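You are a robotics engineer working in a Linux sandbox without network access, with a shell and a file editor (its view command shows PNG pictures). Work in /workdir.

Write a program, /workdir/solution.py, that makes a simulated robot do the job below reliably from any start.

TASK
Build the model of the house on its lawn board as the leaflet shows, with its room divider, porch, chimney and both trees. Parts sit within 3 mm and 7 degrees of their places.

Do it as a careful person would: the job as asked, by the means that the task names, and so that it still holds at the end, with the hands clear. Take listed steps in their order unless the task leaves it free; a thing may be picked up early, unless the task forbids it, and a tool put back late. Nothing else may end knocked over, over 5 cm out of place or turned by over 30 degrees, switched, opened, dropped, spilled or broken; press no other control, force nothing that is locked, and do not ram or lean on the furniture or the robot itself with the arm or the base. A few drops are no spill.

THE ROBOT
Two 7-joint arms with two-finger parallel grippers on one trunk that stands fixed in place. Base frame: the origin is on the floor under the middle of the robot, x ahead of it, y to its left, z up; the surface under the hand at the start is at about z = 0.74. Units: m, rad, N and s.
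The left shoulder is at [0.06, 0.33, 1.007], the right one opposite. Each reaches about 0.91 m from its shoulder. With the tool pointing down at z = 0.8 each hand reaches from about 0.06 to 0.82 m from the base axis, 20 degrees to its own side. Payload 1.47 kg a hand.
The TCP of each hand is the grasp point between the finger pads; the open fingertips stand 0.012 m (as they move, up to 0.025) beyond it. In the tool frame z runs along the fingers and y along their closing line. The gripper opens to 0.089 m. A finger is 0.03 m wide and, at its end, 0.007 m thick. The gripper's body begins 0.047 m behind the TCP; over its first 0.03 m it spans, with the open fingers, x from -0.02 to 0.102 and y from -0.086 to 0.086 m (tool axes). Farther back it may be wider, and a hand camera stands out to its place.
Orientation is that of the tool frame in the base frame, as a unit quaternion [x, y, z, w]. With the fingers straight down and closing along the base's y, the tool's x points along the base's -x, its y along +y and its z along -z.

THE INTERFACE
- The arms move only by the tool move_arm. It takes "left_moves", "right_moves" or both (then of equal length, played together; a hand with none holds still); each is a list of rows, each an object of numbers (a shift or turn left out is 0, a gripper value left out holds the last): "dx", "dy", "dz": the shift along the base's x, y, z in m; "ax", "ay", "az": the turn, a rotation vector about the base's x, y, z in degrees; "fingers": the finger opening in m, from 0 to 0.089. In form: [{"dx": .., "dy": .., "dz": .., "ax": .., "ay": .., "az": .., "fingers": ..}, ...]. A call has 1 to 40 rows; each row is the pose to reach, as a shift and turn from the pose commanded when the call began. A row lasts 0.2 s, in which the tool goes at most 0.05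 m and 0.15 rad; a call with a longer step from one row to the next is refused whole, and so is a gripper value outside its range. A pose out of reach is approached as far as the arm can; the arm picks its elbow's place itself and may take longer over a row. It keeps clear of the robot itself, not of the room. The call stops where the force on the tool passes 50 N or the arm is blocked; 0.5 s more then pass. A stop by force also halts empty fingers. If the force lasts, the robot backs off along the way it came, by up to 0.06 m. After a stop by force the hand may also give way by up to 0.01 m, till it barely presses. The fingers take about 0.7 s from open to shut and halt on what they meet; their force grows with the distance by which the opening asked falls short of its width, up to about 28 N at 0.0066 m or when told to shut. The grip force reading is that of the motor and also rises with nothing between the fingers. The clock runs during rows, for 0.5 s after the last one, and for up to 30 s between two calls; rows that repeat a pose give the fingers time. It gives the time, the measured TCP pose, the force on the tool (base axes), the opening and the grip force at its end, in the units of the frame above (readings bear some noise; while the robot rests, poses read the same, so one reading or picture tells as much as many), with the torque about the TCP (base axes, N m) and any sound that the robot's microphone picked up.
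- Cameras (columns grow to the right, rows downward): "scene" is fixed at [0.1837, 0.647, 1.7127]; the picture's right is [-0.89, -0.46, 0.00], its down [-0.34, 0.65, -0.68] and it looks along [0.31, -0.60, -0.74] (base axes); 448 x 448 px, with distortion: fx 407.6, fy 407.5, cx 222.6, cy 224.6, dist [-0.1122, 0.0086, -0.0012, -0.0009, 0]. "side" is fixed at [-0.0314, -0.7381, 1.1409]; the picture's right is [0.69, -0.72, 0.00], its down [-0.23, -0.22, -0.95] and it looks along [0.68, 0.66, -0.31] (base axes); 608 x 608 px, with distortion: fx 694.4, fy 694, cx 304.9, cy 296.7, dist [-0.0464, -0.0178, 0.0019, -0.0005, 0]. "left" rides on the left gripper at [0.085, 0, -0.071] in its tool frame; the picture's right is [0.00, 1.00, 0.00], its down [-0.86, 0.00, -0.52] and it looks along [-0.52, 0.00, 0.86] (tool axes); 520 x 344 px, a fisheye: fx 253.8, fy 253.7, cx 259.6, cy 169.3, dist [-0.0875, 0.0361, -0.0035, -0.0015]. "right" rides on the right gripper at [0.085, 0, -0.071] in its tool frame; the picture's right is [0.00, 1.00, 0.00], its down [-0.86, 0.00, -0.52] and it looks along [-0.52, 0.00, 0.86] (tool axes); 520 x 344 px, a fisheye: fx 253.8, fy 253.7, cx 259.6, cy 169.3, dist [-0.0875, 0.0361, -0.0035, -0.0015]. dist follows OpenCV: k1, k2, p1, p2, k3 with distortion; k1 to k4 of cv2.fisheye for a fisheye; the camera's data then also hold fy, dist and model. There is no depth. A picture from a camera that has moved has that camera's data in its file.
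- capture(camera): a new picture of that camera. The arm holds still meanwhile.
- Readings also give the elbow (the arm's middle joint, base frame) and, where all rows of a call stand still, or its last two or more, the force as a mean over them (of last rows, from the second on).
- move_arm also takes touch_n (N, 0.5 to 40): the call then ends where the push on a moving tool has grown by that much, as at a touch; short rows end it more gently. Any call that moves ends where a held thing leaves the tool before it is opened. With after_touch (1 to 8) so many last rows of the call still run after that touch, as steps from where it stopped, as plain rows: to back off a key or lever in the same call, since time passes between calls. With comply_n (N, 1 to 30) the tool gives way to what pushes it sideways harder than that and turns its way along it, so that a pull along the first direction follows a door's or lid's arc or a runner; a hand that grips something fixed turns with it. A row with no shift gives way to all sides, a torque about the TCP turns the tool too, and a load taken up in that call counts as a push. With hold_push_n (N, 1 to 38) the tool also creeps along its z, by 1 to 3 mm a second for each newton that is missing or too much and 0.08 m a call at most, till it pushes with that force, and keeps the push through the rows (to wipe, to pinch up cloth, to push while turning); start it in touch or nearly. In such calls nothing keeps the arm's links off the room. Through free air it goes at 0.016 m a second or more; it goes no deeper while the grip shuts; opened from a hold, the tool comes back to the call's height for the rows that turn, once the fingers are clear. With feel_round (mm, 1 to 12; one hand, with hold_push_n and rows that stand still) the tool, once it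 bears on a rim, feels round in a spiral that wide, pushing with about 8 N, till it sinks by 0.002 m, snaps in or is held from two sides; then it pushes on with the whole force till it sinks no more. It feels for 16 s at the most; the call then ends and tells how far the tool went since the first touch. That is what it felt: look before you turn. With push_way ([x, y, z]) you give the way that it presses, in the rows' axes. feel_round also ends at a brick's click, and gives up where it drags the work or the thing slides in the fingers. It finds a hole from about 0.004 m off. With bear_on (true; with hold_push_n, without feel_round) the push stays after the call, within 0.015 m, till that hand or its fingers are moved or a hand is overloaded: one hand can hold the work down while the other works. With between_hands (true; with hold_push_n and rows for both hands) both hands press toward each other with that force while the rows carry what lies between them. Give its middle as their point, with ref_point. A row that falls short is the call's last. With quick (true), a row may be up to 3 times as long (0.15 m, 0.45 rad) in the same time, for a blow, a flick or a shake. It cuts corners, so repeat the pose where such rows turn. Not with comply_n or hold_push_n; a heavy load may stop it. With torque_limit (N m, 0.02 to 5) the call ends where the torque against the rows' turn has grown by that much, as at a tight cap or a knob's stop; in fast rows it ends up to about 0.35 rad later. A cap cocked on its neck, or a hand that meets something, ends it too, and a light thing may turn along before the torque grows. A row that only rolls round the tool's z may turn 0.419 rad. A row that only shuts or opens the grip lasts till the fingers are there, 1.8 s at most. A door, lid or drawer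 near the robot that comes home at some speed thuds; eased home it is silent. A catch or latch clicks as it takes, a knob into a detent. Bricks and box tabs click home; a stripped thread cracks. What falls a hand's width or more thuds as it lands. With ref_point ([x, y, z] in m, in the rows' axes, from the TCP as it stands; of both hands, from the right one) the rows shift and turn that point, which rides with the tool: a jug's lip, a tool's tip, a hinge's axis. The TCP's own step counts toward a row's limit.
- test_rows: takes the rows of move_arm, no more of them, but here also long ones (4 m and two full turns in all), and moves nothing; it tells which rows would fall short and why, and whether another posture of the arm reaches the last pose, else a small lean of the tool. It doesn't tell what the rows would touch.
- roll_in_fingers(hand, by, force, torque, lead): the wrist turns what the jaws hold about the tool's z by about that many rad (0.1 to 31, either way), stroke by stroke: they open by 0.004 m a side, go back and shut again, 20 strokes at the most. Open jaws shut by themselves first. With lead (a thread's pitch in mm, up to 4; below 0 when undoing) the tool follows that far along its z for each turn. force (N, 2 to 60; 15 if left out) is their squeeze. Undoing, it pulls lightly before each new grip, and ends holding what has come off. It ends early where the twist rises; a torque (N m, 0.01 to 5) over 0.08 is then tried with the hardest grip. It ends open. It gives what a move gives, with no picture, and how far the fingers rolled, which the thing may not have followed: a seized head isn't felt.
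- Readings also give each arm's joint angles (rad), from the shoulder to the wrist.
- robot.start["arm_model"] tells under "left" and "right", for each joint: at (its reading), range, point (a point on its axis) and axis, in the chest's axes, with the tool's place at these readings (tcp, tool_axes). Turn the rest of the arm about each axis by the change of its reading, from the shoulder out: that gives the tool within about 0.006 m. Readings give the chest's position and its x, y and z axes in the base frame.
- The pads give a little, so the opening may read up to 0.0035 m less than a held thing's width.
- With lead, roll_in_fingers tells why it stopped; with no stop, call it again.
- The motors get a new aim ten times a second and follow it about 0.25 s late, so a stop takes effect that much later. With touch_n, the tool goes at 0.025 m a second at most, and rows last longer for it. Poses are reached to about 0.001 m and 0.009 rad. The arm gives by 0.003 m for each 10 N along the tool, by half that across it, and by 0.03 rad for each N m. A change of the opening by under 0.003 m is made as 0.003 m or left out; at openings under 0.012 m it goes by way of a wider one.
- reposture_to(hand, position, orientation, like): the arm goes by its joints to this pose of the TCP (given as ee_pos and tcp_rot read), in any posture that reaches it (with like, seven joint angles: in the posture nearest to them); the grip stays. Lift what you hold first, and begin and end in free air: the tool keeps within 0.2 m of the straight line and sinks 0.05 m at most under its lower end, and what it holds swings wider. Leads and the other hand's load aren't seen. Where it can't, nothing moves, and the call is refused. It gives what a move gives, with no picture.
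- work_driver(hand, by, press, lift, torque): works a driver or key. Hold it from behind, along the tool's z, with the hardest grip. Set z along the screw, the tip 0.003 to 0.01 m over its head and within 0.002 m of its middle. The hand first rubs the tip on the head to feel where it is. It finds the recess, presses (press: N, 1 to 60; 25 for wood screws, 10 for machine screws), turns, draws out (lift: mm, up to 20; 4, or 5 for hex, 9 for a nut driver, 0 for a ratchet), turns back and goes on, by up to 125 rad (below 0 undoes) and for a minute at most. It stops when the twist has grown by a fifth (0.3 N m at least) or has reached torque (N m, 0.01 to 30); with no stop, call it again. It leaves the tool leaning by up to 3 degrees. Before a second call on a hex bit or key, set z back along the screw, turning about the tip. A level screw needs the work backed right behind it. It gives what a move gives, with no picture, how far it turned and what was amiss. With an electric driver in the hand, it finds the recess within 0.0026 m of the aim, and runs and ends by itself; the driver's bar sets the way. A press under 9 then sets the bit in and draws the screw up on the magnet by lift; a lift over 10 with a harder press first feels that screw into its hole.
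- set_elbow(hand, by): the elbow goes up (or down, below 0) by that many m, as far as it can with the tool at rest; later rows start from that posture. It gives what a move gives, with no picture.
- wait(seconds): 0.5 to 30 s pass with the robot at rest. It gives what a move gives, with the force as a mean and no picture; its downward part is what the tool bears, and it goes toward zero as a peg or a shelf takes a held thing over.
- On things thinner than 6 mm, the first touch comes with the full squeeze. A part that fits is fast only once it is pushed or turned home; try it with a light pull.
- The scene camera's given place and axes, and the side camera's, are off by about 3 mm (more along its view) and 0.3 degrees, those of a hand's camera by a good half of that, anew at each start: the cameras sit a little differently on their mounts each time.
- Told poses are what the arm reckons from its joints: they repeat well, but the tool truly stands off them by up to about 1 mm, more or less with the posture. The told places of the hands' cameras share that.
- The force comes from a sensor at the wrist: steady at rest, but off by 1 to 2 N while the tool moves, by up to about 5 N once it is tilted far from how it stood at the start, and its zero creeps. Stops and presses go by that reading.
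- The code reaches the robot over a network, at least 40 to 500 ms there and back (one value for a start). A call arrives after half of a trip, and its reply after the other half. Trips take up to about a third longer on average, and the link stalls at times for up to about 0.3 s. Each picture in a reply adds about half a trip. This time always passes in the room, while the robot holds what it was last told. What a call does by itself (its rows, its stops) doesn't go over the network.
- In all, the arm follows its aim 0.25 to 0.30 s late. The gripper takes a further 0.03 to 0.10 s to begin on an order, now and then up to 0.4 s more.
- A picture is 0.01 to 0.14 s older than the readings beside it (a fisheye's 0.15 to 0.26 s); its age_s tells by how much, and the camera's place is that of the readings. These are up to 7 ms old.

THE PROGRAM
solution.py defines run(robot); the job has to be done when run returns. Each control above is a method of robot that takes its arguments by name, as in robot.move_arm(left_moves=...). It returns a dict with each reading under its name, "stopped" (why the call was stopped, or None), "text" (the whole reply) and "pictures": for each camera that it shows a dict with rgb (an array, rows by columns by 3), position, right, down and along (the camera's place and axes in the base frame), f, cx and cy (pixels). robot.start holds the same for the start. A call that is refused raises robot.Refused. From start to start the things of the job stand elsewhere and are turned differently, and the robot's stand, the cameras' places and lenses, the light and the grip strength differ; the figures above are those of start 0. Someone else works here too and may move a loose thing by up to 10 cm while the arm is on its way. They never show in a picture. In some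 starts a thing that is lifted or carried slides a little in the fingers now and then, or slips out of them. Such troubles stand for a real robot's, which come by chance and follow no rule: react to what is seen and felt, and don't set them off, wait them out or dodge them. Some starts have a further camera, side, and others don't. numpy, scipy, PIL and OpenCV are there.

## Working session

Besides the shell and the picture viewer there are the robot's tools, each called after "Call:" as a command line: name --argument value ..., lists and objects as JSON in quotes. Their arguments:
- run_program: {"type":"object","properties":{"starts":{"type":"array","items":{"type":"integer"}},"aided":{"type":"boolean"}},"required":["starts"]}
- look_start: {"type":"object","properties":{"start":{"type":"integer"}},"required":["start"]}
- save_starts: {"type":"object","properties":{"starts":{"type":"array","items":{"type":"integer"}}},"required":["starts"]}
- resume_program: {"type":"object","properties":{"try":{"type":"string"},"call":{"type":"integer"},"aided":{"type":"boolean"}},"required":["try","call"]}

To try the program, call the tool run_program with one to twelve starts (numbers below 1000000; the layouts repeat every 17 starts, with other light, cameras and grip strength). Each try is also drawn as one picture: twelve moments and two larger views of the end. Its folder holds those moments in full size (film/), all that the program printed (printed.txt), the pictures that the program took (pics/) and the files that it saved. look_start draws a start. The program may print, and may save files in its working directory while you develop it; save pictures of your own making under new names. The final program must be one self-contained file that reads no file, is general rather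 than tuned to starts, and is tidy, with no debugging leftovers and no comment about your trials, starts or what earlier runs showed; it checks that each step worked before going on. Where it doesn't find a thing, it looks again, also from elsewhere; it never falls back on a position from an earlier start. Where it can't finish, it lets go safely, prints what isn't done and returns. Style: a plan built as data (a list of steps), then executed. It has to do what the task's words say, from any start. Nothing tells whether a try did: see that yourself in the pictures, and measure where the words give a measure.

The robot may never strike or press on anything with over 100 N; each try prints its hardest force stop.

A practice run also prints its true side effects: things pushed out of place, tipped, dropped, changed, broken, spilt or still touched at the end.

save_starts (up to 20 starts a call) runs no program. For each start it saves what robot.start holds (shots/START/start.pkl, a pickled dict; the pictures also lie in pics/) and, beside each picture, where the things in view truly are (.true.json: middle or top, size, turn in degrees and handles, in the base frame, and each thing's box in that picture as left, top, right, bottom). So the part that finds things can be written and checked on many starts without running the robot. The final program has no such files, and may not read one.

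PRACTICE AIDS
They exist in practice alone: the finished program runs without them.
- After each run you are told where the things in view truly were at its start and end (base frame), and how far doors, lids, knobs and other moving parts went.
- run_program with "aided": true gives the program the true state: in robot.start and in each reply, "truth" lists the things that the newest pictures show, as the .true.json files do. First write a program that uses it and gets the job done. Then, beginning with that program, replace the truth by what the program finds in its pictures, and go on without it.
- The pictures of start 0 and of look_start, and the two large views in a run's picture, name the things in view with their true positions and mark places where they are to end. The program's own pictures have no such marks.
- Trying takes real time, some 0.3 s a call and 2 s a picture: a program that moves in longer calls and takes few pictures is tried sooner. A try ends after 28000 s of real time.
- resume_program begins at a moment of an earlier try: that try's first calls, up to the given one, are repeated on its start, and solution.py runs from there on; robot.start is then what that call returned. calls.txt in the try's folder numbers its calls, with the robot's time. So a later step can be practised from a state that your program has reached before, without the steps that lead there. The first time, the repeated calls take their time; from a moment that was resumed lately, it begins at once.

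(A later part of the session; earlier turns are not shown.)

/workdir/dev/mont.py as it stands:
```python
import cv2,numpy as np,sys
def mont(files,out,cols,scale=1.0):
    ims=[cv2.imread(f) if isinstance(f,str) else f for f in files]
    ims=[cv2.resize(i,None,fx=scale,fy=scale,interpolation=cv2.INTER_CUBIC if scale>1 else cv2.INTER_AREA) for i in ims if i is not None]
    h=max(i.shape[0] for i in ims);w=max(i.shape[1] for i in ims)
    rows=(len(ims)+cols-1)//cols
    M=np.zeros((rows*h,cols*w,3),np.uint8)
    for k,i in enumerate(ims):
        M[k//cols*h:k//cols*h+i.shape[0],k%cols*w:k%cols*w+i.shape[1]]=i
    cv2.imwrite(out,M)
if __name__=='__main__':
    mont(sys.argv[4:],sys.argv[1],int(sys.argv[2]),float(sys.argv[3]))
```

```bash
cd /workdir; wc -l src/*; cat src/6_planner.py
```

```text
   216 src/1_geometry.py
   224 src/2_models.py
   399 src/3_vision.py
   182 src/4_arms.py
   273 src/5_scene.py
   432 src/6_planner.py
   627 src/7_job.py
  2353 total


# ---------------------------------------------------------------------------- planning

FLYING_HEIGHT = 0.26    # over the table, where an arm may change its posture
STAND_OFF = 0.045       # from a grasp, where the hand takes its last look
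CAMERA = np.array([0.085, 0, -0.071])       # in the tool's frame
PUSHING_HEIGHTS = (0.5, 6, 12, 19, 21, 30, 45, 60, 80)      # of the fingertips over the table, in mm

# Where a pinched point may lie on the pads (aside of their middle, short of their tips; mm), and at what cost.
ON_POINT = {(0, 12): 0, (0, 7): 0.6, (5, 7): 0.8, (5, 4.5): 1.6, (10, 3.5): 2.5, (12.5, 2.5): 3.5}
ON_RIM = {(0, 12): 0, (0, 7): 0.3, (0, 4): 0.6, (0, 1): 1, (0, -2): 1.6, (0, -5): 2.5}
ON_SHEET = {(0, 7): 0, (0, 3): 0.3, (0, 1.5): 0.8, (7, 1.5): 1.3, (12, 1.5): 2}


@dataclass(eq=False)
class Pinch:
    """A way to hold a part, in its own frame and in millimetres."""
    across: float           # its width between the pads
    points: list            # the middles between the pads
    pads: dict
    sweep: int = 50         # degrees by which the hand may lean either way round the closing line
    closing: tuple = (0, 1, 0)
    side: tuple = (0, 0, 1)     # from where the hand comes
    snug: tuple = (0, 0, 0)     # a last step of the open fingers, up against a shoulder of the part
    hides: int = 0          # degrees round its axis from within which its crown hides much of its foot

    @property
    def width(self):
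        return self.across * MM

    @property
    def opening(self):
        return min(self.width + (0.014 if self.across > 30 else 0.011), WIDE_OPEN)

    @cached_property
    def grasps(self):
        """Poses of the tool in the part's frame, and how much worse each holds it than the best."""
        axes = np.array([np.cross(self.closing, self.side), self.closing, self.side]).T
        pads = {(way * aside, depth): cost for (aside, depth), cost in self.pads.items() for way in (1, -1)}
        holds, costs = [], []
        for point, angle, (aside, depth), flip in itertools.product(
                self.points, range(-self.sweep, self.sweep + 1, 10), pads, (0, 180)):
            rotation = axes @ about(Y, angle) @ about(Z, flip) @ DOWN
            pad = np.array([aside * MM, 0, finger_reach(self.width) - depth * MM])
            holds.append(pose(np.array(point) * MM - rotation @ pad, rotation))
            blind = max(self.hides - slant(unit(apply(holds[-1], CAMERA)), Z), 0) if self.hides else 0
            costs.append(pads[aside, depth] + (np.hypot(*point[:2]) / 50) ** 2 + blind / 10)
        return np.array(holds), np.array(costs)


def by_rim(xs, z, across=8, sweep=50):
    return Pinch(across, [(x, 0, z) for x in xs], ON_RIM, sweep)


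def by_height(xs, height, sweep=0, pads=ON_SHEET):
    return Pinch(height, [(x, 0, height / 2) for x in xs], pads, sweep, (0, 0, 1), (0, 1, 0))


def by_eave(side):
    down = unit(np.array([0, side, -PITCH]))
    return Pinch(4.7, [(x, 56 * side, 14.65) for x in (0, -35, 35)], ON_RIM, 30, tuple(np.cross(X, down)), tuple(down))


# The first pinch of a part suits its seat; the others are for picking it up where that one can't.
LONG_WALL = by_rim((0, -28, 28, -56, 56), 65), by_rim((-62, 62), 62, sweep=100)
BY_TRUNK = Pinch(8, [(0, 0, 9)], ON_POINT, 130)
PINCHES = {
    "divider": [by_rim((0, -28, 28), 58), by_rim((-33, 33), 55, sweep=100), by_height((0, -18, 18), 68)],
    "door": [by_rim((0,), 41, sweep=90), Pinch(24, [(0, 0, 41), (0, 0, 30), (0, 0, 18)], ON_SHEET, 100, (1, 0, 0)),
             by_height((0,), 52, 90)],
    "doorway wall": [*LONG_WALL, by_height((-43, 43), 75)],
    "window wall": [*LONG_WALL, by_height((0, -25, 25, -45, 45), 75)],
    "gable": [Pinch(8, [(0, 0, 95), (-28, 0, 80), (28, 0, 80)], ON_RIM), by_rim((-43, 43), 68, sweep=100),
              Pinch(80, [(0, 0, -10.5)], {(0, 3): 0, (0, 1.5): 0.5}, 0, (1, 0, 0), (0, 1, 0), (0, 0, 5.5))],
    "column": [Pinch(10, [(0, 0, 44)], ON_POINT, 100), Pinch(10, [(0, 0, 12), (0, 0, 28)], ON_POINT, 130),
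               by_height((0,), 64, 0, {(0, 3.5): 0, (7, 3.5): 0.5, (12, 3.5): 1})],
    "canopy": [Pinch(80, [(0, 0, 5)], ON_SHEET), Pinch(46, [(0, y, 5) for y in (0, -20, 20)], ON_SHEET, 100, (1, 0, 0)),
               Pinch(80, [(-11, 0, 5), (11, 0, 5)], ON_SHEET, 100),
               Pinch(10, [(11, y, 5) for y in (0, -28, 28)], ON_RIM, 100, (0, 0, 1), (1, 0, 0))],
    "roof": [by_rim((0, -25, 25, -50, 50), 57, 9.6), by_eave(1), by_eave(-1)],
    "chimney": [Pinch(22, [(0, 0, 133)], ON_POINT, 100),
                Pinch(17.7, [(0, 0, z) for z in (105, 70, 35, 12)], ON_POINT, 130)],
    "maple": [Pinch(38, [(0, 0, 45)], ON_POINT, 100, hides=40), BY_TRUNK],
    "fir": [Pinch(34, [(0, 0, 31)], ON_POINT, 100, hides=45), Pinch(27, [(0, 0, 48)], ON_POINT, 100, hides=45),
            BY_TRUNK],
}


def backed(tool, distance):
    return shifted(tool, -distance * tool[:3, 2])


def leaning(ahead, rolls, leans=(0, 15, 30, 45)):
    """Rotations of a hand that leans back from a level direction, and is rolled round its own axis; in degrees."""
    facing = about(Z, np.degrees(np.arctan2(ahead[1], ahead[0])))
    return [facing @ about(Y, -lean) @ about(Z, roll) @ DOWN for lean in leans for roll in rolls]


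class Envelope:
    """The room that the gripper needs at some opening, and to shut from there to some width."""

    def __init__(self, opening, fingers=1.5 * MM, body=4 * MM, width=None):
        self.boxes = gripper_boxes(opening)
        self.boxes += np.where(np.arange(len(self.boxes)) < 4, fingers, body)[:, None, None] * [[-1], [1]]
        self.boxes[:2, 1, 2] = finger_reach(width) + 0.5 * MM if width else self.boxes[:2, 1, 2]
        corners = np.vstack([list(itertools.product(*box.T)) for box in self.boxes])
        self.corners = corners[ConvexHull(corners).vertices]

    @property
    def cloud(self):
        return np.vstack([np.mgrid[tuple(slice(a, b, 1j * (2 + (b - a) // 0.012)) for a, b in box.T)].reshape(3, -1).T
                          for box in self.boxes])

    def extent(self, tools, axis):
        """The corners' coordinates along an axis of the base."""
        return tools[..., axis, :3] @ self.corners.T + tools[..., axis, 3:]

    def hits(self, tool, cloud):
        points = within(self.corners, tool, cloud, 0)
        return any(np.all((points > low) & (points < high), axis=1).any() for low, high in self.boxes)


@dataclass
class Transfer:
    """A way for one hand to move a part."""
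    hand: Hand
    pinch: Pinch
    start: np.ndarray       # the part's pose before
    goal: np.ndarray        # and after
    hold: np.ndarray        # the tool's pose in the part's frame
    joints: np.ndarray      # the posture in which the hand arrives over the part
    descent: list           # the tool's poses from there to its stand-off
    route: list             # and from over the start to over the goal


class Planner:
    """Chooses hands, grasps and paths that keep clear of what is in the scene."""

    def __init__(self, scene, hands):
        self.scene, self.hands, self.tried = scene, hands, []

    def ascent(self, hand, tool):
        """Poses from this one up to the flying height, drawing in as far as the arm needs to."""
        path, top = [tool], self.scene.table + FLYING_HEIGHT
        limit = max(0.96, hand.arm.stretch(tool))
        while path[-1][2, 3] < top - MM:
            tool = shifted(tool, Z * min(0.04, top - tool[2, 3]))
            while hand.arm.stretch(tool) > limit:
                tool = shifted(tool, 0.005 * unit((hand.arm.shoulder - tool[:3, 3]) * [1, 1, 0]))
            path.append(tool)
        return path

    def strain(self, tools, envelope, farthest):
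        """How awkward poses of the tool are for each hand; infinite where they can't be had."""
        tilt = np.degrees(np.arccos(np.clip(-tools[..., 2, 2], -1, 1)))
        heights = envelope.extent(tools, 2) - self.scene.table
        room = np.all((heights > 0) & (envelope.extent(tools, 0) < farthest + 0.15 * heights), axis=-1)
        costs = []
        for hand in self.hands:
            stretch = hand.arm.stretch(tools)
            cost = (tilt / 35) ** 2 + (np.maximum(stretch - 0.9, 0) / 0.05) ** 2 + 0.5 * stretch \
                + np.maximum(np.abs(hand.arm.roll(tools)) - 2.3, 0) * 2
            costs.append(np.where(room & (stretch < 0.985), cost, np.inf))
        return np.array(costs)

    def options(self, part, pinch, frames):
        """The part's poses that look like these, the tool's poses for each grasp of them, and their strain."""
        alike = (np.asarray(frames)[:, None] @ part.symmetries()).reshape(-1, 4, 4)
        tools = alike @ pinch.grasps[0][:, None]
        board = self.scene.stands["board"]
        farthest = np.maximum((alike[:, 0, :3] @ part.shape.hull.T + alike[:, 0, 3:]).max(axis=1, keepdims=True),
                              apply(board.frame, board.shape.hull)[:, 0].max()) + 0.055
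        return alike, tools, self.strain(tools, Envelope(pinch.opening, 0.5 * MM, width=pinch.width), farthest)

    def effort(self, part, frame):
        """The least strain with which a part can be held at some pose."""
        pinch = PINCHES[part.name][0]
        return np.min(self.options(part, pinch, [frame])[2].min(axis=(0, 2)) + pinch.grasps[1])

    def transfers(self, part, starts, goals, ignoring=(), hands=None, besides=()):
        """Ways to move a part from one of some poses to one of some others, the easiest first."""
        if not len(starts) or not len(goals):
            return
        if np.array_equal(starts[0], part.stance) and part.is_under(set(self.scene.strays) - {part, *ignoring}):
            return
        cloud = self.scene.cloud(without=(part, *ignoring))
        clouds = np.vstack([cloud, *besides]), cloud
        for pinch in PINCHES[part.name]:
            yield from self.transfers_by(pinch, hands or self.hands, part, starts, goals, clouds)

    def transfers_by(self, pinch, hands, part, starts, goals, clouds):
        """The ways with one kind of pinch; the clouds are what must be kept clear of at the start and at the goal."""
        holds, penalties = pinch.grasps
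        penalties = np.array([penalties + sum(0.2 + 0.5 * (np.abs(holds - hold)[:, 2].max(axis=1) < 0.003)
                                              for *whose, hold in self.tried if whose == [part, hand])
                              + (0 if hand in hands else np.inf) for hand in self.hands])
        shut, spread = Envelope(pinch.width + 1.5 * MM, 0, 2 * MM), Envelope(pinch.opening, width=pinch.width)
        frames, tools, costs = zip(*(self.options(part, pinch, each) for each in (starts, goals)))
        totals = costs[0].min(axis=2) + costs[1].min(axis=2) + penalties

        @lru_cache(maxsize=None)
        def is_free(end, grasp, index):
            tool = tools[end][grasp, index]
            return not any(spread.hits(each, clouds[end]) for each in (
                tool, backed(tool, STAND_OFF / 2), backed(tool, STAND_OFF),
                shifted(tool, 0.02 * Z), shifted(tool, 0.05 * Z)))

        routes = 0
        while totals.min() < np.inf and routes < 25:
            side, grasp = np.unravel_index(totals.argmin(), totals.shape)
            hand, (first, second) = self.hands[side], (cost[side, grasp] for cost in costs)
            rolls = [hand.arm.roll(each[grasp]) for each in tools]
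            pairs = first[:, None] + second + 0.15 * np.abs(rolls[0][:, None] - rolls[1])
            i, j = np.unravel_index(pairs.argmin(), pairs.shape)
            pick, place = tools[0][grasp, i], tools[1][grasp, j]
            if shut.hits(holds[grasp], part.shape.cloud):
                first[:] = np.inf
            elif not is_free(0, grasp, i):
                first[i] = np.inf
            elif not is_free(1, grasp, j) or hand.arm.posture(place) is None:
                second[j] = np.inf
            elif not (arrival := self.arrival(hand, pick, spread, clouds[0])):
                first[i] = np.inf
            else:
                second[j], routes = np.inf, routes + 1
                route = self.route(hand, part.shape, holds[grasp], pick, place, arrival[0], pinch.opening, clouds[1])
                if route:
                    start = frames[0][i - i % len(part.symmetries())]
                    hold = inverse(start) @ pick
                    yield Transfer(hand, pinch, start, place @ inverse(hold), hold, *arrival[1:], route)
            totals[side, grasp] = first.min() + second.min() + penalties[side, grasp]

    def can_lift(self, part, frame, ignoring=()):
        return any(self.transfers(part, [frame], [shifted(frame, 0.2 * Z - 0.1 * X)], ignoring))

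    def detours(self, part, spots, ignoring=(), onward=None):
        """Ways to lay a part on one of some spots; with onward, on one from which that finds a way."""
        for first in range(0, len(spots) * self.can_lift(part, part.frame, ignoring), 12):
            goals = spots[first:first + 12]
            if onward:
                goals = [plan.start for plan in itertools.islice(onward(goals, ignoring), 3)]
            yield from self.transfers(part, [part.frame], goals, ignoring)

    def meetings(self, part, giver):
        """Poses in which one hand may hold a part out to the other."""
        point = max(0.48, self.scene.area[0, 0] + 0.07), 0, self.scene.table + 0.21
        flips = (0,) if len(part.symmetries()) > 1 else (0, 180)
        for heading, tilt, flip in itertools.product((0, 25, -25), (45, 62), flips):
            meeting = pose(rotation=about(Z, heading) @ about(X, tilt * giver.outward) @ about(Z, flip))
            yield shifted(meeting, point - apply(meeting, part.shape.middle))

    def takeover(self, part, giver, pinch, meeting, hold, goals, ignoring=(), margin=0.005):
        """A way for the other hand to take a part that is held out on to one of some poses, or None."""
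        body = Envelope(pinch.opening, margin, 2 * margin).cloud
        takers = [hand for hand in self.hands if hand is not giver]
        return next(self.transfers(part, [meeting], goals, ignoring, takers, [apply(meeting @ hold, body)]), None)

    def handovers(self, part, starts, goals, ignoring=()):
        """Ways for one hand to hold a part out so that the other can take it on to one of some poses."""
        if part.shape.radius > 0.05 and any(self.can_lift(part, start, ignoring) for start in starts[:3]):
            for giver, meeting in itertools.chain(*zip(*([(hand, each) for each in self.meetings(part, hand)]
                                                         for hand in self.hands))):
                for plan in itertools.islice(self.transfers(part, starts, [meeting], ignoring, [giver]), 4):
                    if self.takeover(part, giver, plan.pinch, plan.goal, plan.hold, goals, ignoring):
                        yield plan

    def stroke(self, point, way, rotations, opening, cloud):
        """A hand, its pose with the fingertips at a point, and its arrival there, for a push along a way; or None."""
        envelope, nearest_first = Envelope(opening), self.hands[::1 if point[1] > 0 else -1]
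        for rotation in rotations:
            corners = envelope.corners @ rotation.T
            tool = pose(point - corners[corners[:, 2] < corners[:, 2].min() + MM].mean(axis=0), rotation)
            path = [tool, *trace([tool, shifted(tool, way)], 0.01)]
            for hand in () if any(envelope.hits(each, cloud) for each in path) else nearest_first:
                is_near = hand.arm.stretch(np.array(path)).max() < 0.98
                arrival = is_near and self.arrival(hand, tool, envelope, self.scene.cloud())
                if arrival and hand.arm.follow(path, arrival[0]) is not None:
                    return hand, tool, arrival

    def room(self, part, frame, cloud):
        """How far a part at some pose is from the points of a cloud that stand up beside it, 5 cm at most."""
        beside = cloud[cloud[:, 2] > apply(frame, part.shape.hull)[:, 2].min() + 3 * MM]
        return part.shape.depth(within(part.shape.hull, frame, beside, 0.05)).min(initial=0.05)

    def escapes(self, part, ways, cloud):
        """Shifts along some ways that would slide a part to where it has more room, the most promising first."""
        (near, right), (far, left) = self.scene.area
        low, high = np.sort([(near + 0.03, right), (min(far, 0.7), left), part.middle[:2]], axis=0)[::2]
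        found = []
        for way in ways:
            doubt = 0.025 * sum(whose == [part] and way @ old > 0.9 for *whose, old in self.tried)
            for length in np.arange(1, 25) / 100:
                end = part.middle + length * way
                if np.any((end[:2] < low - MM) | (end[:2] > high + MM)):
                    break
                if touches(part.shape, shifted(part.frame, length * way + 3 * MM * Z), cloud, -2.5 * MM):
                    found.append((0.1 + doubt + 0.02 * way[0], 0.04 * way, None))     # a nudge may still free it
                    break
                if length in (0.02, 0.03, 0.05, 0.08, 0.12, 0.16, 0.2, 0.24):
                    frame = self.scene.dropped(part, shifted(part.frame, (length - 0.005) * way))
                    cost = 0.1 * length + 0.2 * max(end[0] - 0.62, 0) - self.room(part, frame, cloud)
                    found.append((cost + doubt, length * way, frame))
        found.sort(key=lambda each: each[0])
        yield from (way for _, way, frame in found[:10] if frame is not None and self.can_lift(part, frame))
        yield from (way for _, way, _ in found)

    def contacts(self, part, way):
        """Where the shut fingertips may start, beside a part or on it, how far short of it, and in what rotations."""
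        way, centre = unit(way), apply(part.frame, part.shape.centre)
        ahead, left = self.scene.stands["board"].frame[:3, 1], np.cross(Z, way)
        bearing = np.degrees(np.arctan2(-ahead @ left, ahead @ way))
        points = apply(part.frame, part.shape.cloud)
        lowest, points = points[:, 2].min() + 0.5 * MM, points[np.abs((points - centre) @ left) < 0.015]
        for level in sorted([lowest, *self.scene.table + np.multiply(PUSHING_HEIGHTS, MM)]):
            if np.any(points[:, 2] > level + 4 * MM):
                back = ((points[points[:, 2] > level] - centre) @ way).min() - 0.006
                start = np.r_[(centre + back * way)[:2], level]
                yield start - 0.007 * way, 0.006, leaning(ahead, (bearing + 90, bearing - 90))
                yield start - 0.015 * way, 0.006, leaning(ahead, (bearing, bearing + 180))
                for width, wall in itertools.product((0.0285, 0.0315), (left, -left)) if level == lowest else ():
                    yield start - 0.007 * way - width * wall, 0.006, leaning(wall, (0, 180), (5, 8, 14))
        if part.name == "column" and abs(way @ part.frame[:3, 2]) < 0.9:      # it would roll out from under them
            return
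        top = apply(part.frame, part.shape.facing(part.frame[2, :3]))
        for aim in (centre + share * part.shape.radius * way for share in (0, 0.3, 0.5)):
            point = top[np.argmin(np.linalg.norm((top - aim)[:, :2], axis=1) - 0.1 * top[:, 2])]
            for aside in (0 * X, X, -X, Y, -Y):
                yield point + 0.005 * aside, 0, leaning(ahead, np.add((90, -90, 0, 180), bearing))

    def slides(self, part):
        """Ways to slide a part that can't be pinched, the fingertips' run-up (none from above), and their stroke."""
        def strokes(way):
            for point, run_up, rotations in self.contacts(part, way):
                if stroke := self.stroke(point, way + run_up * unit(way), rotations, 0, cloud):
                    yield way, run_up, stroke

        cloud = self.scene.cloud(without=[part])
        stands = [thing for thing in self.scene.around(part) if thing.name in self.scene.stands]
        ways = [stand.frame[:3, :3] @ about(Z, degrees) @ X for degrees in range(0, 360, 45)
                for stand in stands or [self.scene.stands["board"]]]
        for way in self.escapes(part, [way for way in ways if any(strokes(0.02 * way))], cloud):
            yield from strokes(way)

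    def arrival(self, hand, pick, envelope, cloud):
        """The posture at a grasp, that at the flying height over it, and the way down to the stand-off."""
        path = self.ascent(hand, backed(pick, STAND_OFF))
        if len(path) < 3:
            path.append(backed(path[-1], 0.08))
        low = hand.arm.posture(pick)
        high = None if low is None else hand.arm.follow(path, low)
        if high is not None and not any(envelope.hits(tool, cloud) for tool in path):
            return low, high, path[::-1]

    def route(self, hand, shape, hold, pick, place, joints, opening, cloud):
        """The lowest free way over from one grasp pose to another that the arm can follow, or None."""
        if np.all(np.less(gap(pick, place), (0.015, 12))):
            return [shifted(pick, 0.012 * Z), shifted(place, 0.014 * Z)]
        change = Rotation.from_matrix(place[:3, :3] @ pick[:3, :3].T)
        spin = (2 * np.arctan2(*change.as_quat()[2:]) + np.pi) % (2 * np.pi) - np.pi
        lean = turn_vector(turn(-spin * Z) @ change.as_matrix())
        envelope, inward = Envelope(opening, 0.01, 0.01), unit((hand.arm.shoulder - pick[:3, 3]) * [1, 1, 0])
        for spin, bow in itertools.product((spin, spin - 2 * np.pi * np.sign(spin)), (0, 0.08)):
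            count = 2 + int(max(gap(pick, place)[0] / 0.03, (abs(spin) + np.linalg.norm(lean)) / 0.13))
            path = np.array([pose(between(pick, place, share)[:3, 3] + bow * np.sin(np.pi * share) * inward,
                                  turn(share * spin * Z) @ turn(share * lean) @ pick[:3, :3])
                             for share in np.linspace(0, 1, count)])
            path[:, 2, 3] += 0.03
            if hand.arm.stretch(path).max() > 0.99 or hand.arm.follow(path, joints) is None:
                continue
            for tool in path:
                while envelope.hits(tool, cloud) or touches(shape, tool @ inverse(hold), cloud, 0.015) \
                        or min(envelope.extent(tool, 2).min(), apply(tool @ inverse(hold), shape.hull)[:, 2].min()) \
                        < self.scene.table + 0.015:
                    tool[2, 3] += 0.01
            steps = np.abs(np.arange(count)[:, None] - np.arange(count))
            path[:, 2, 3] = np.max(path[:, 2, 3] - 0.012 * np.maximum(steps - 1, 0), axis=1)
            if hand.arm.stretch(path).max() < 0.99 and hand.arm.follow([*path, place], joints) is not None:
                return list(path)

    def onward(self, hand, part, goal):
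        """The way for a part that is in the hand already, or None; the elbow may have to shift on it."""
        hold, cloud = inverse(part.local), self.scene.cloud(without=[part])
        for joints in (each for each in (hand.joints, hand.arm.posture(hand.frame)) if each is not None):
            route = self.route(hand, part.shape, hold, hand.frame, goal @ hold, joints, hand.width, cloud)
            if route and (joints is hand.joints or hand.can_follow([*route[::4], route[-1], goal @ hold])):
                return route

    def restings(self, hand, part, spots):
        """Poses on some spots, and ways there, in which a hand can let go of the part that it holds."""
        goals = (np.array(spots).reshape(-1, 1, 4, 4) @ part.symmetries()).reshape(-1, 4, 4)
        envelope, cloud = Envelope(hand.pinch.opening, 0.5 * MM), self.scene.cloud(without=[part])
        costs = self.strain(goals @ inverse(part.local), envelope, 1)[self.hands.index(hand)]
        for k in np.argsort(costs)[:40]:
            if costs[k] < np.inf and not envelope.hits(goals[k] @ inverse(part.local), cloud):
                if route := self.onward(hand, part, goals[k]):
                    yield goals[k], route

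    def spots(self, part, reserved):
        """Free places on the table for a part: first as it lies now, but turned anyhow, and the roomiest first."""
        cell, (low, high) = 0.005, self.scene.area
        taken = np.vstack([self.scene.cloud(without=[part]), *reserved])[:, :2]
        free = np.ones(((high - low) / cell + 1).astype(int), np.uint8)
        cells = ((taken - low) / cell).astype(int)
        free[tuple(cells[np.all((cells >= 0) & (cells < free.shape), axis=1)].T)] = 0
        room = cv2.distanceTransform(free, cv2.DIST_L2, 3) * cell
        grid = np.mgrid[low[0]:high[0]:0.02, low[1]:high[1]:0.02].reshape(2, -1).T
        spots = []
        for attitude in sorted(part.attitudes(), key=part.nearness, reverse=True):
            found = []
            for degrees in range(0, 360, 30):
                frame = part.resting(about(Z, degrees) @ attitude, self.scene.table)
                outline = apply(frame, part.shape.cloud[::len(part.shape.cloud) // 80])[:, :2]
                places = grid[np.all((grid + outline.min(axis=0) > low) & (grid + outline.max(axis=0) < high), axis=1)]
                cells = ((places[:, None] + outline - low) / cell).astype(int)
                clear = np.minimum(room[cells[..., 0], cells[..., 1]].min(axis=1), 0.05)
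                worth = np.minimum(clear, places[:, 0] + outline[:, 0].min() - low[0] + 0.02) \
                    - 0.05 * np.linalg.norm(places - part.middle[:2], axis=1) - 0.2 * np.maximum(places[:, 0] - 0.62, 0)
                found += [(worth[k], shifted(frame, np.r_[places[k], 0]))
                          for k in np.argsort(-worth)[:90:6] if clear[k] > 0.02]
            spots += [frame for _, frame in sorted(found, key=lambda pair: -pair[0])[:96]]
        return spots

    def lookout(self, hand, point):
        """A pose of the tool from which its camera watches a point from the side, and the posture there."""
        for degrees, distance in itertools.product((70, 50, 90), (0.23, 0.27)):
            rotation = about(Z, -hand.outward * degrees)
            tool = pose(np.r_[point[:2], self.scene.table + 0.235] - distance * rotation[:, 0],
                        rotation @ about(Y, -25) @ DOWN)
            joints = hand.arm.posture(tool)
            if joints is not None:
                yield tool, joints
```

```bash
cd /workdir; cat dev/c151.py; cat dev/ck151.py; cat dev/ex.py; cat dev/mk.py; ls dev; ls tries | tail -30
```

```text
from cr import *
from mont import mont
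import types,sys
np.set_printoptions(precision=3,suppress=True)
c=Clean.__new__(Clean);c.caps={k:p for k,t,p in cl.captures('27.151')}
st=pickle.load(open('/tmp/st151.pkl','rb'));j=c.job=S.Job(types.SimpleNamespace(start=pickle.load(open('/workdir/shots/0/start.pkl','rb'))));sc=c.sc=j.scene;ev=sc.everything
for t,(l,b) in zip(ev,st['things']): t.local,t.base=l,None if b is None else ev[b]
sc.table,sc.area,sc.bounds=st['table'],st['area'],st['bounds'];j.seats={ev[i]:S.Seat(**s) for i,s in st['built']}
for h,v in zip(j.hands,st['hands']): h.mount,h.correction,h.grey=v
c.hands={h.side:h for h in j.hands};part=ev[st['built'][-1][0]];b=j.board
def survey(lo,hi,width=.0887):
    out=[]
    for k in [k for k in sorted(c.caps) if lo<=k<=hi]:
        for h in j.hands:
            if h.side!=c.side(k): h.tool.frame=j.resting(h)
        out.append(c.view(k,width))
    return out
def lying(x,y,deg):
    R=S.about(S.Z,deg)@S.about(S.X,90);return S.pose(np.array([x,y,b.frame[2,3]+.005])-R@part.shape.middle,R)
def contrast(vs):
    g=[S.contrasts(v,part,sc.known) for v in vs];return sum(a@s for a,s in g)/max(sum(s.sum() for a,s in g),1e-9)
import pickle,sys,numpy as np,build
S=build.load(2)
st=pickle.load(open('/tmp/st151.pkl','rb'));i,_=st['built'].pop()
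st['things'][i]=(None,None)
st['pulls']={'board':(S.shifted(st['things'][0][0],np.array([.075,0,0])),np.array([-.08,0,0]))}
s0=pickle.load(open('/workdir/shots/0/start.pkl','rb'))
start={'arm_model': s0['arm_model'], 'pictures': {h: {**s0['pictures'][h], 'rgb': np.zeros((2, 2, 3))} for h in S.HANDS}}
pickle.dump(dict(state=st,step=10,call=int(sys.argv[1]),start=start),open('/tmp/ck151.pkl','wb'))
CAP=450
# mk.py [last=N] [resume=run/stepK.pkl] : solution.py with the development aids
import build,sys,base64,pickle
o=dict(a.split('=') for a in sys.argv[1:]);s=build.source(9,['/workdir/dev/patch.py']+([o['extra']] if 'extra' in o else []))
if 'last' in o: s+='\nLAST=%s\n'%o['last']
if 'drop' in o: s+='\nDROP=(%s,%r)\nCAP=3000\n'%tuple(o['drop'].split(':'))
if 'resume' in o:
    b=open(o['resume'],'rb').read();s+='\nRESUME=%r\n'%base64.b64encode(b);print('call',pickle.loads(b)['call'])
open('/workdir/solution.py','w').write(s)
b1.py
b2.py
b3.py
bench.py
build.py
c151.py
cal.pkl
cal_board.pkl
case.py
ck.py
ck151.py
cl.py
cr.py
ed.py
ex.py
ex1.py
ex2.py
ex3.py
ex4.py
ex5.py
ex6.py
ex7.py
exlib.py
feats.py
finds.pkl
finds.py
firs.pkl
fx.py
fy.py
g1.py
g2.py
g3.py
g4.py
g5.py
geo.py
grab.py
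hb.py
hr.py
kin.py
lay.py
lg.sh
mk.py
mont.py
mont2.py
mv.py
patch.py
pl.py
poses.pkl
post.py
replay.py
rot.py
s1.py
sb.py
sg.py
show.py
sights.py
sim.py
simall.sh
slides.py
sr.py
st.py
summ.py
sv.py
t1.py
t10.py
t11.py
t12.py
t13.py
t2.py
t3.py
t4.py
t5.py
t6.py
t7.py
t8.py
t9.py
tr.py
tv.py
vis.py
x.pyls: cannot access 'tries': No such file or directory
```

```bash
cd /workdir; cat src/7_job.py | sed -n 1,330p
```

```text
# ---------------------------------------------------------------------------- the job

@dataclass
class Seat:
    """Where a part goes, and how it is brought there."""
    place: np.ndarray           # its pose on the board or stand
    gates: tuple = (12,)        # heights over that, in mm, at which the aim is checked
    aside: tuple = (0, 0)       # how far, in mm, it keeps from its neighbours on the way down


PLAN = [
    ("survey",),
    ("draw_near", "rack", 3.3),
    ("build", "divider", Seat(socket(-35, 25, 90))),
    ("build", "door", Seat(socket(0, -26))),
    ("build", "doorway wall", Seat(socket(0, -26), (72, 48, 12), (0, -2.5))),
    ("draw_near", "board", 3.5),
    ("build", "window wall", Seat(socket(0, 76), (72, 12), (0, 2.5))),
    ("build", "gable", Seat(socket(81, 25, 90), (79, 12), (2.5, 0))),
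    ("build", "gable", Seat(socket(-81, 25, 90), (79, 12), (-2.5, 0))),
    ("push_back", "rack"),
    ("build", "column", Seat(socket(-28, -54))),
    ("build", "column", Seat(socket(28, -54))),
    ("inspect",),
    ("build", "canopy", Seat(socket(0, -54, 90, 48), (23, 11), (0, -2))),
    ("build", "roof", Seat(socket(0, 25, 0, 55.5))),
    ("build", "chimney", Seat(socket(50, 53), (109, 12))),
    ("push_back", "board"),
    ("build", "maple", Seat(socket(122, -55))),
    ("build", "fir", Seat(socket(-122, -55))),
    ("inspect",),
    ("withdraw",),
]
SURVEY = [(0.42, 0.38, 30), (0.62, 0.36, 25), (0.62, 0.10, 0), (0.42, 0.10, 0)]     # x, outward, heading
SECOND_LOOK = [(0.60, 0.50, -40), (0.65, 0.30, -70), (0.62, 0.05, -150), (0.48, 0.15, -100)]
NUDGES = [(0, 0), (0, 0), (1, 0), (-1, 0), (0, 1), (0, -1), (2, 0), (-2, 0)]        # mm, while seeking a slot
ATTEMPTS = 16
LEEWAY = 0.025      # how far from its place the board or the rack may be left


class Job:
    """Carries out the steps of the plan."""

    def __init__(self, robot):
        self.hands = [Hand(robot, side) for side in HANDS]
        self.scene = Scene()
        self.planner = Planner(self.scene, self.hands)
        self.board = self.scene.stands["board"]
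        self.seats = {}     # of the parts that are due so far, in their order
        self.pulls = {}     # where the board or the rack stood, and how it was drawn from there

    # ------------------------------------------------------------------ getting about

    def other(self, hand):
        return self.hands[hand is self.hands[0]]

    def fly(self, hand, goal, joints=None):
        """Takes a hand up, and over to a pose at the flying height."""
        rise = self.planner.ascent(hand, hand.frame)[1:]
        if rise:
            hand.move(*rise, step=0.045)
        joints = hand.arm.posture(goal) if joints is None else joints
        try:
            hand.reposture(goal, joints)
        except Trouble:
            hand.shift(0.06 * unit(self.resting(hand)[:3, 3] - hand.frame[:3, 3]))
            hand.reposture(goal, joints)

    def resting(self, hand):
        return pose((*RESTING * [1, hand.outward], self.scene.table + FLYING_HEIGHT + 0.02),
                    about(Z, -70 * hand.outward) @ about(Y, -25) @ DOWN)

    def rest(self, hand):
        goal = self.resting(hand)
        if gap(hand.frame, goal)[0] > 0.01:
            self.fly(hand, goal)

    def watch(self, worker, tool):
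        """Brings the other hand to where it sees the worker set a part down; gives the hands that can look."""
        watcher, room = self.other(worker), Envelope(WIDE_OPEN, 0.04, 0.04)
        body = gripper_shade(WIDE_OPEN).cloud
        cloud = np.vstack([self.scene.cloud(), apply(worker.frame, body), apply(tool, body)])
        for goal, _ in self.planner.lookout(watcher, tool[:3, 3] + 0.03 * tool[:3, 2]):
            if not any(room.hits(each, cloud) for each in trace([watcher.frame, goal], 0.05)) \
                    and watcher.can_follow([goal]):
                watcher.move(goal, step=0.045, fingers=WIDE_OPEN)
                return [worker, watcher]
        return [worker]

    # ------------------------------------------------------------------ looking

    def look(self, hand, with_tint=False):
        view = hand.look()
        view.table, view.grippers = self.scene.table, [thing for each in self.hands for thing in each.outline()]
        view.balance(self.scene.known, (0.25, 0.1, 0.05) if with_tint else (0.06, 0.06), with_tint)
        return view

    def sweep(self, hand, stations, with_tint=False):
        """Pictures of one half of the table."""
        self.rest(self.other(hand))
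        views = []
        for x, outward, heading in stations:
            tool = pose((x, outward * hand.outward, self.scene.table + FLYING_HEIGHT + 0.02),
                        about(Z, heading * hand.outward) @ DOWN)
            if not views:
                self.fly(hand, tool)
            hand.move(tool, step=0.045, **({} if self.scene.group(hand.tool)[1:] else {"fingers": WIDE_OPEN}))
            views.append(self.look(hand, with_tint))
        return views

    def survey(self):
        views = []
        for hand in self.hands:
            views += self.sweep(hand, SURVEY, with_tint=True)
            hand.calibrate(views[-len(SURVEY):])
        for root in self.scene.loose * 2:
            if self.scene.locate(root, views) and root is self.board:
                self.scene.table = self.board.frame[2, 3] - BOARD_HEIGHT * MM
        self.find_all()
        self.scene.chart(views)

    def find(self, root):
        """Makes sure that it is known where a loose thing is; if it has been missed before, by more pictures."""
        views = []
        for stations in (SURVEY, SECOND_LOOK):
            if root.local is None:
                views += [view for hand in self.hands for view in self.sweep(hand, stations)]
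                if stations is SECOND_LOOK or not root.misses:
                    for other in [*(other for other in self.scene.loose if other.local is not None), root]:
                        self.scene.locate(other, views)
        if root.local is None:
            raise Trouble(f"the {root.name} is nowhere to be seen")

    def find_all(self):
        for root in self.scene.loose:
            self.find(root)

    def remeasure(self, base, views):
        if base and not self.scene.locate(base, views):
            base.lose()
            raise Trouble(f"the {base.name} is not where it was")

    def sight(self, hands, part, base, **options):
        """Measures a part, held or standing, and the board or stand under it, in the same pictures."""
        views = [self.look(hand) for hand in hands]
        self.remeasure(base, views)
        self.scene.track(part, base, views, **options)

    def look_over(self):
        """Sees from both sides how the parts of the model stand that later ones don't cover."""
        parts, views = [part for part in self.seats if part.base is self.board], []
        for hand in self.hands if parts else ():
            self.rest(self.other(hand))
            for goal, joints in itertools.islice(self.planner.lookout(hand, self.board.middle), 1):
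                self.fly(hand, goal, joints)
                views.append(self.look(hand))
        if views:
            self.remeasure(self.board, views)
            for part in [part for k, part in enumerate(parts) if not part.is_under(parts[k + 1:])]:
                self.scene.confirm(part, views, settled=True)

    # ------------------------------------------------------------------ handling one part

    def take(self, part, plan):
        """Looks at a part from above and from close by, and pinches it."""
        hand, giver, root = plan.hand, self.other(plan.hand), part.base or part
        self.planner.tried.append((part, hand, plan.hold))
        if root is not giver.tool:
            self.rest(giver)
        self.fly(hand, plan.descent[0], plan.joints)
        for path in (None, plan.descent):
            if path:
                hand.move(*path, fingers=plan.pinch.opening)
            view = self.look(hand)
            self.scene.review(view)
            if root is giver.tool:
                self.scene.track(part, None, [self.look(giver), view])
            elif not self.scene.locate(root, [view]):
                root.doubt()
                raise Trouble("it is not where it was")
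            if np.any(np.greater(gap(part.stance @ plan.hold, plan.start @ plan.hold), (0.008, 8))):
                raise Trouble("it has moved")
        if part.base in self.scene.stands.values():
            self.scene.track(part, root, [view])
        self.pinch(part, plan)
        if root is giver.tool:
            giver.grip(giver.pinch.opening)
            giver.move(backed(giver.frame, 2 * STAND_OFF), step=0.015)
            self.rest(giver)

    @staticmethod
    def clearance(part, tool, opening):
        """How far the fingertips are over the underside of a part."""
        return Envelope(opening, 0).extent(tool, 2).min() - apply(part.frame, part.shape.hull)[:, 2].min()

    def pinch(self, part, plan):
        """Goes in from the stand-off and shuts the fingers on a part."""
        hand, tool, handed = plan.hand, part.stance @ plan.hold, part.base is self.other(plan.hand).tool
        if not hand.can_follow([tool] if handed else [tool, *plan.route[::4], plan.route[-1], plan.goal @ plan.hold]):
            raise Trouble("the arm can't follow the path")
        lean = apply((part.frame - part.stance) @ plan.hold, 0.012 * Z)
        hand.move(shifted(backed(tool, STAND_OFF - 0.01), lean))
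        if np.linalg.norm(lean) > 0.003:
            hand.approach(shifted(tool, lean))
        hand.approach(tool)
        part.frame = part.stance
        clearance = self.clearance(part, tool, plan.pinch.opening)
        if part.base is None and clearance < 0.007 and (plan.pinch.across < 30 or part.name == "column"):
            hand.hover(clearance)
        if any(plan.pinch.snug):
            step = part.frame[:3, :3] @ plan.pinch.snug * MM
            hand.shift(step, step=1.5 * MM, touch=4)
            part.frame = shifted(part.frame, (hand.frame - tool)[:3, 3] - 0.6 * step)
        hand.grip(0)
        if hand.width < 0.002 and not handed:
            part.doubt()
        if not -0.004 < hand.width - plan.pinch.width < 0.002:
            raise Trouble(f"the fingers closed on {hand.width / MM:.1f} mm")
        error = inverse(hand.frame) @ part.frame @ plan.hold
        hand.pinch, part.base = plan.pinch, hand.tool
        part.local = pose(error[:3, 3] * [1, 0, 1], turn(turn_vector(error[:3, :3]) * Y)) @ inverse(plan.hold)
        part.grasped = part.local

    def holds(self, hand, part):
        return part.base is hand.tool and hand.width > hand.pinch.width - 0.005

    def carry(self, hand, part, goal, route=None):
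        """Lifts the held part and takes it over to above a pose."""
        route = route or self.planner.onward(hand, part, goal)
        if not route:
            raise Trouble("it can't be carried there")
        hand.shift(min(0.015, route[0][2, 3] - hand.frame[2, 3]) * Z, step=0.005)
        hand.move(*route, step=0.032)

    def steer(self, hand, part, goal):
        """Brings the held part to a pose near by, as exactly as the arm allows."""
        if np.linalg.norm((goal - part.frame)[:2, 3]) > 0.02:
            raise Trouble("it is no longer over its place")
        hand.move(goal @ inverse(part.local), step=0.01)
        for _ in range(3):
            error = goal[:3, 3] - part.frame[:3, 3]
            if np.linalg.norm(error[:2]) < 0.35 * MM:
                break
            hand.shift(error)

    def insert(self, hand, part, base, place, seat):
        """Lowers the held part through its gates into its seat, and lets go of it there."""
        def goal(height, aside=(0, 0)):
            return shifted(base.frame @ place, base.frame[:3, :3] @ np.r_[aside, height] * MM)

        def height():
            return (part.frame[2, 3] - goal(0)[2, 3]) / MM

        def levels():
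            return goal(0)[2, 3], goal(FOOT)[2, 3]

        hands = self.watch(hand, goal(0) @ inverse(part.local))
        self.sight(hands, part, base)
        for gate in [gate for gate in seat.gates if gate < height() + 20]:
            for nudge in NUDGES:
                self.steer(hand, part, goal(height(), np.add(seat.aside, nudge)))
                if hand.shift((gate - height()) * MM * Z, step=0.005, touch=5):
                    self.sight(hands, part, base, settled=True)
                    break
                self.sight(hands, part, base, levels=levels())
                hand.shift(0.008 * Z)
            else:
                raise Trouble("something is in its way")
        drift = np.zeros(2)     # by how much the arm comes down beside its aim
        for nudge in NUDGES:
            aim = np.multiply(seat.aside, 0.1) + nudge
            self.steer(hand, part, goal(seat.gates[-1], aim - drift))
            hand.shift(-(height() + 6) * MM * Z, step=1.5 * MM, touch=7)
            if 1.2 < height() < FOOT - 1.2:
                hand.shift(-(height() + 3) * MM * Z, step=1.5 * MM, touch=12)
            self.sight(hands, part, base, settled=True, levels=levels())
            if np.max(apply(part.frame - goal(0), part.shape.hull)[:, 2]) < 3.8 * MM:
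                break
            drift = np.clip(drift + 0.6 * ((part.frame - goal(0, aim))[:3, 3] @ base.frame[:3, :2]) / MM, -2, 2)
            hand.shift((seat.gates[-1] - height() + 2) * MM * Z, step=0.005)
            self.sight(hands, part, base)
        else:
            hand.shift((seat.gates[0] + 5 - height()) * MM * Z, step=0.005)
            raise Trouble("it does not go home")
        self.release(hand, part, base)
        part.local, views = place, [self.look(each) for each in hands]
        self.remeasure(base, views)
        self.scene.confirm(part, views)
        if not part.sits(base, place):
            raise Trouble("it did not stay in its place")

    def lay_down(self, hand, part, goal):
        """Sets the held part on the table."""
        self.sight(self.watch(hand, goal @ inverse(part.local)), part, None)
        hand.move(shifted(goal @ inverse(part.local), 0.012 * Z), step=0.02)
        hand.shift(-0.015 * Z, step=1.5 * MM, touch=4)
        self.release(hand, part, None)
        if not self.scene.locate(part, [self.look(hand)]):
            part.lose()
            raise Trouble(f"the {part.name} did not stay where it was laid")

    def release(self, hand, part, base):
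        part.attach(base)
        hand.grip(hand.pinch.opening)
        hand.move(backed(hand.frame, STAND_OFF), step=0.012)

    def free_hands(self):
        """Opens the hands after a mishap; what they still hold is set down on the table."""
        for hand in self.hands:
            for part in self.scene.group(hand.tool)[1:]:
                if not self.holds(hand, part):
                    part.lose()
            is_low = hand.frame[2, 3] < self.scene.table + FLYING_HEIGHT
            if is_low and hand.width < 0.085 and not self.scene.group(hand.tool)[1:]:
                hand.grip(min(hand.width + 0.012, WIDE_OPEN))
                hand.move(backed(hand.frame, 0.03), step=0.012)
        for hand in self.hands:
            for part in self.scene.group(hand.tool)[1:]:
                self.set_aside(hand, part)

    def set_aside(self, hand, part):
        """Lays the held part on a free spot, or else lowers it where it is until it rests."""
        self.rest(self.other(hand))
        for goal, route in self.planner.restings(hand, part, self.free_spots(part)):
            self.carry(hand, part, goal, route)
            return self.lay_down(hand, part, goal)
        hand.shift((self.scene.table - hand.frame[2, 3]) * Z, step=0.005, touch=4)
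        self.release(hand, part, None)
```

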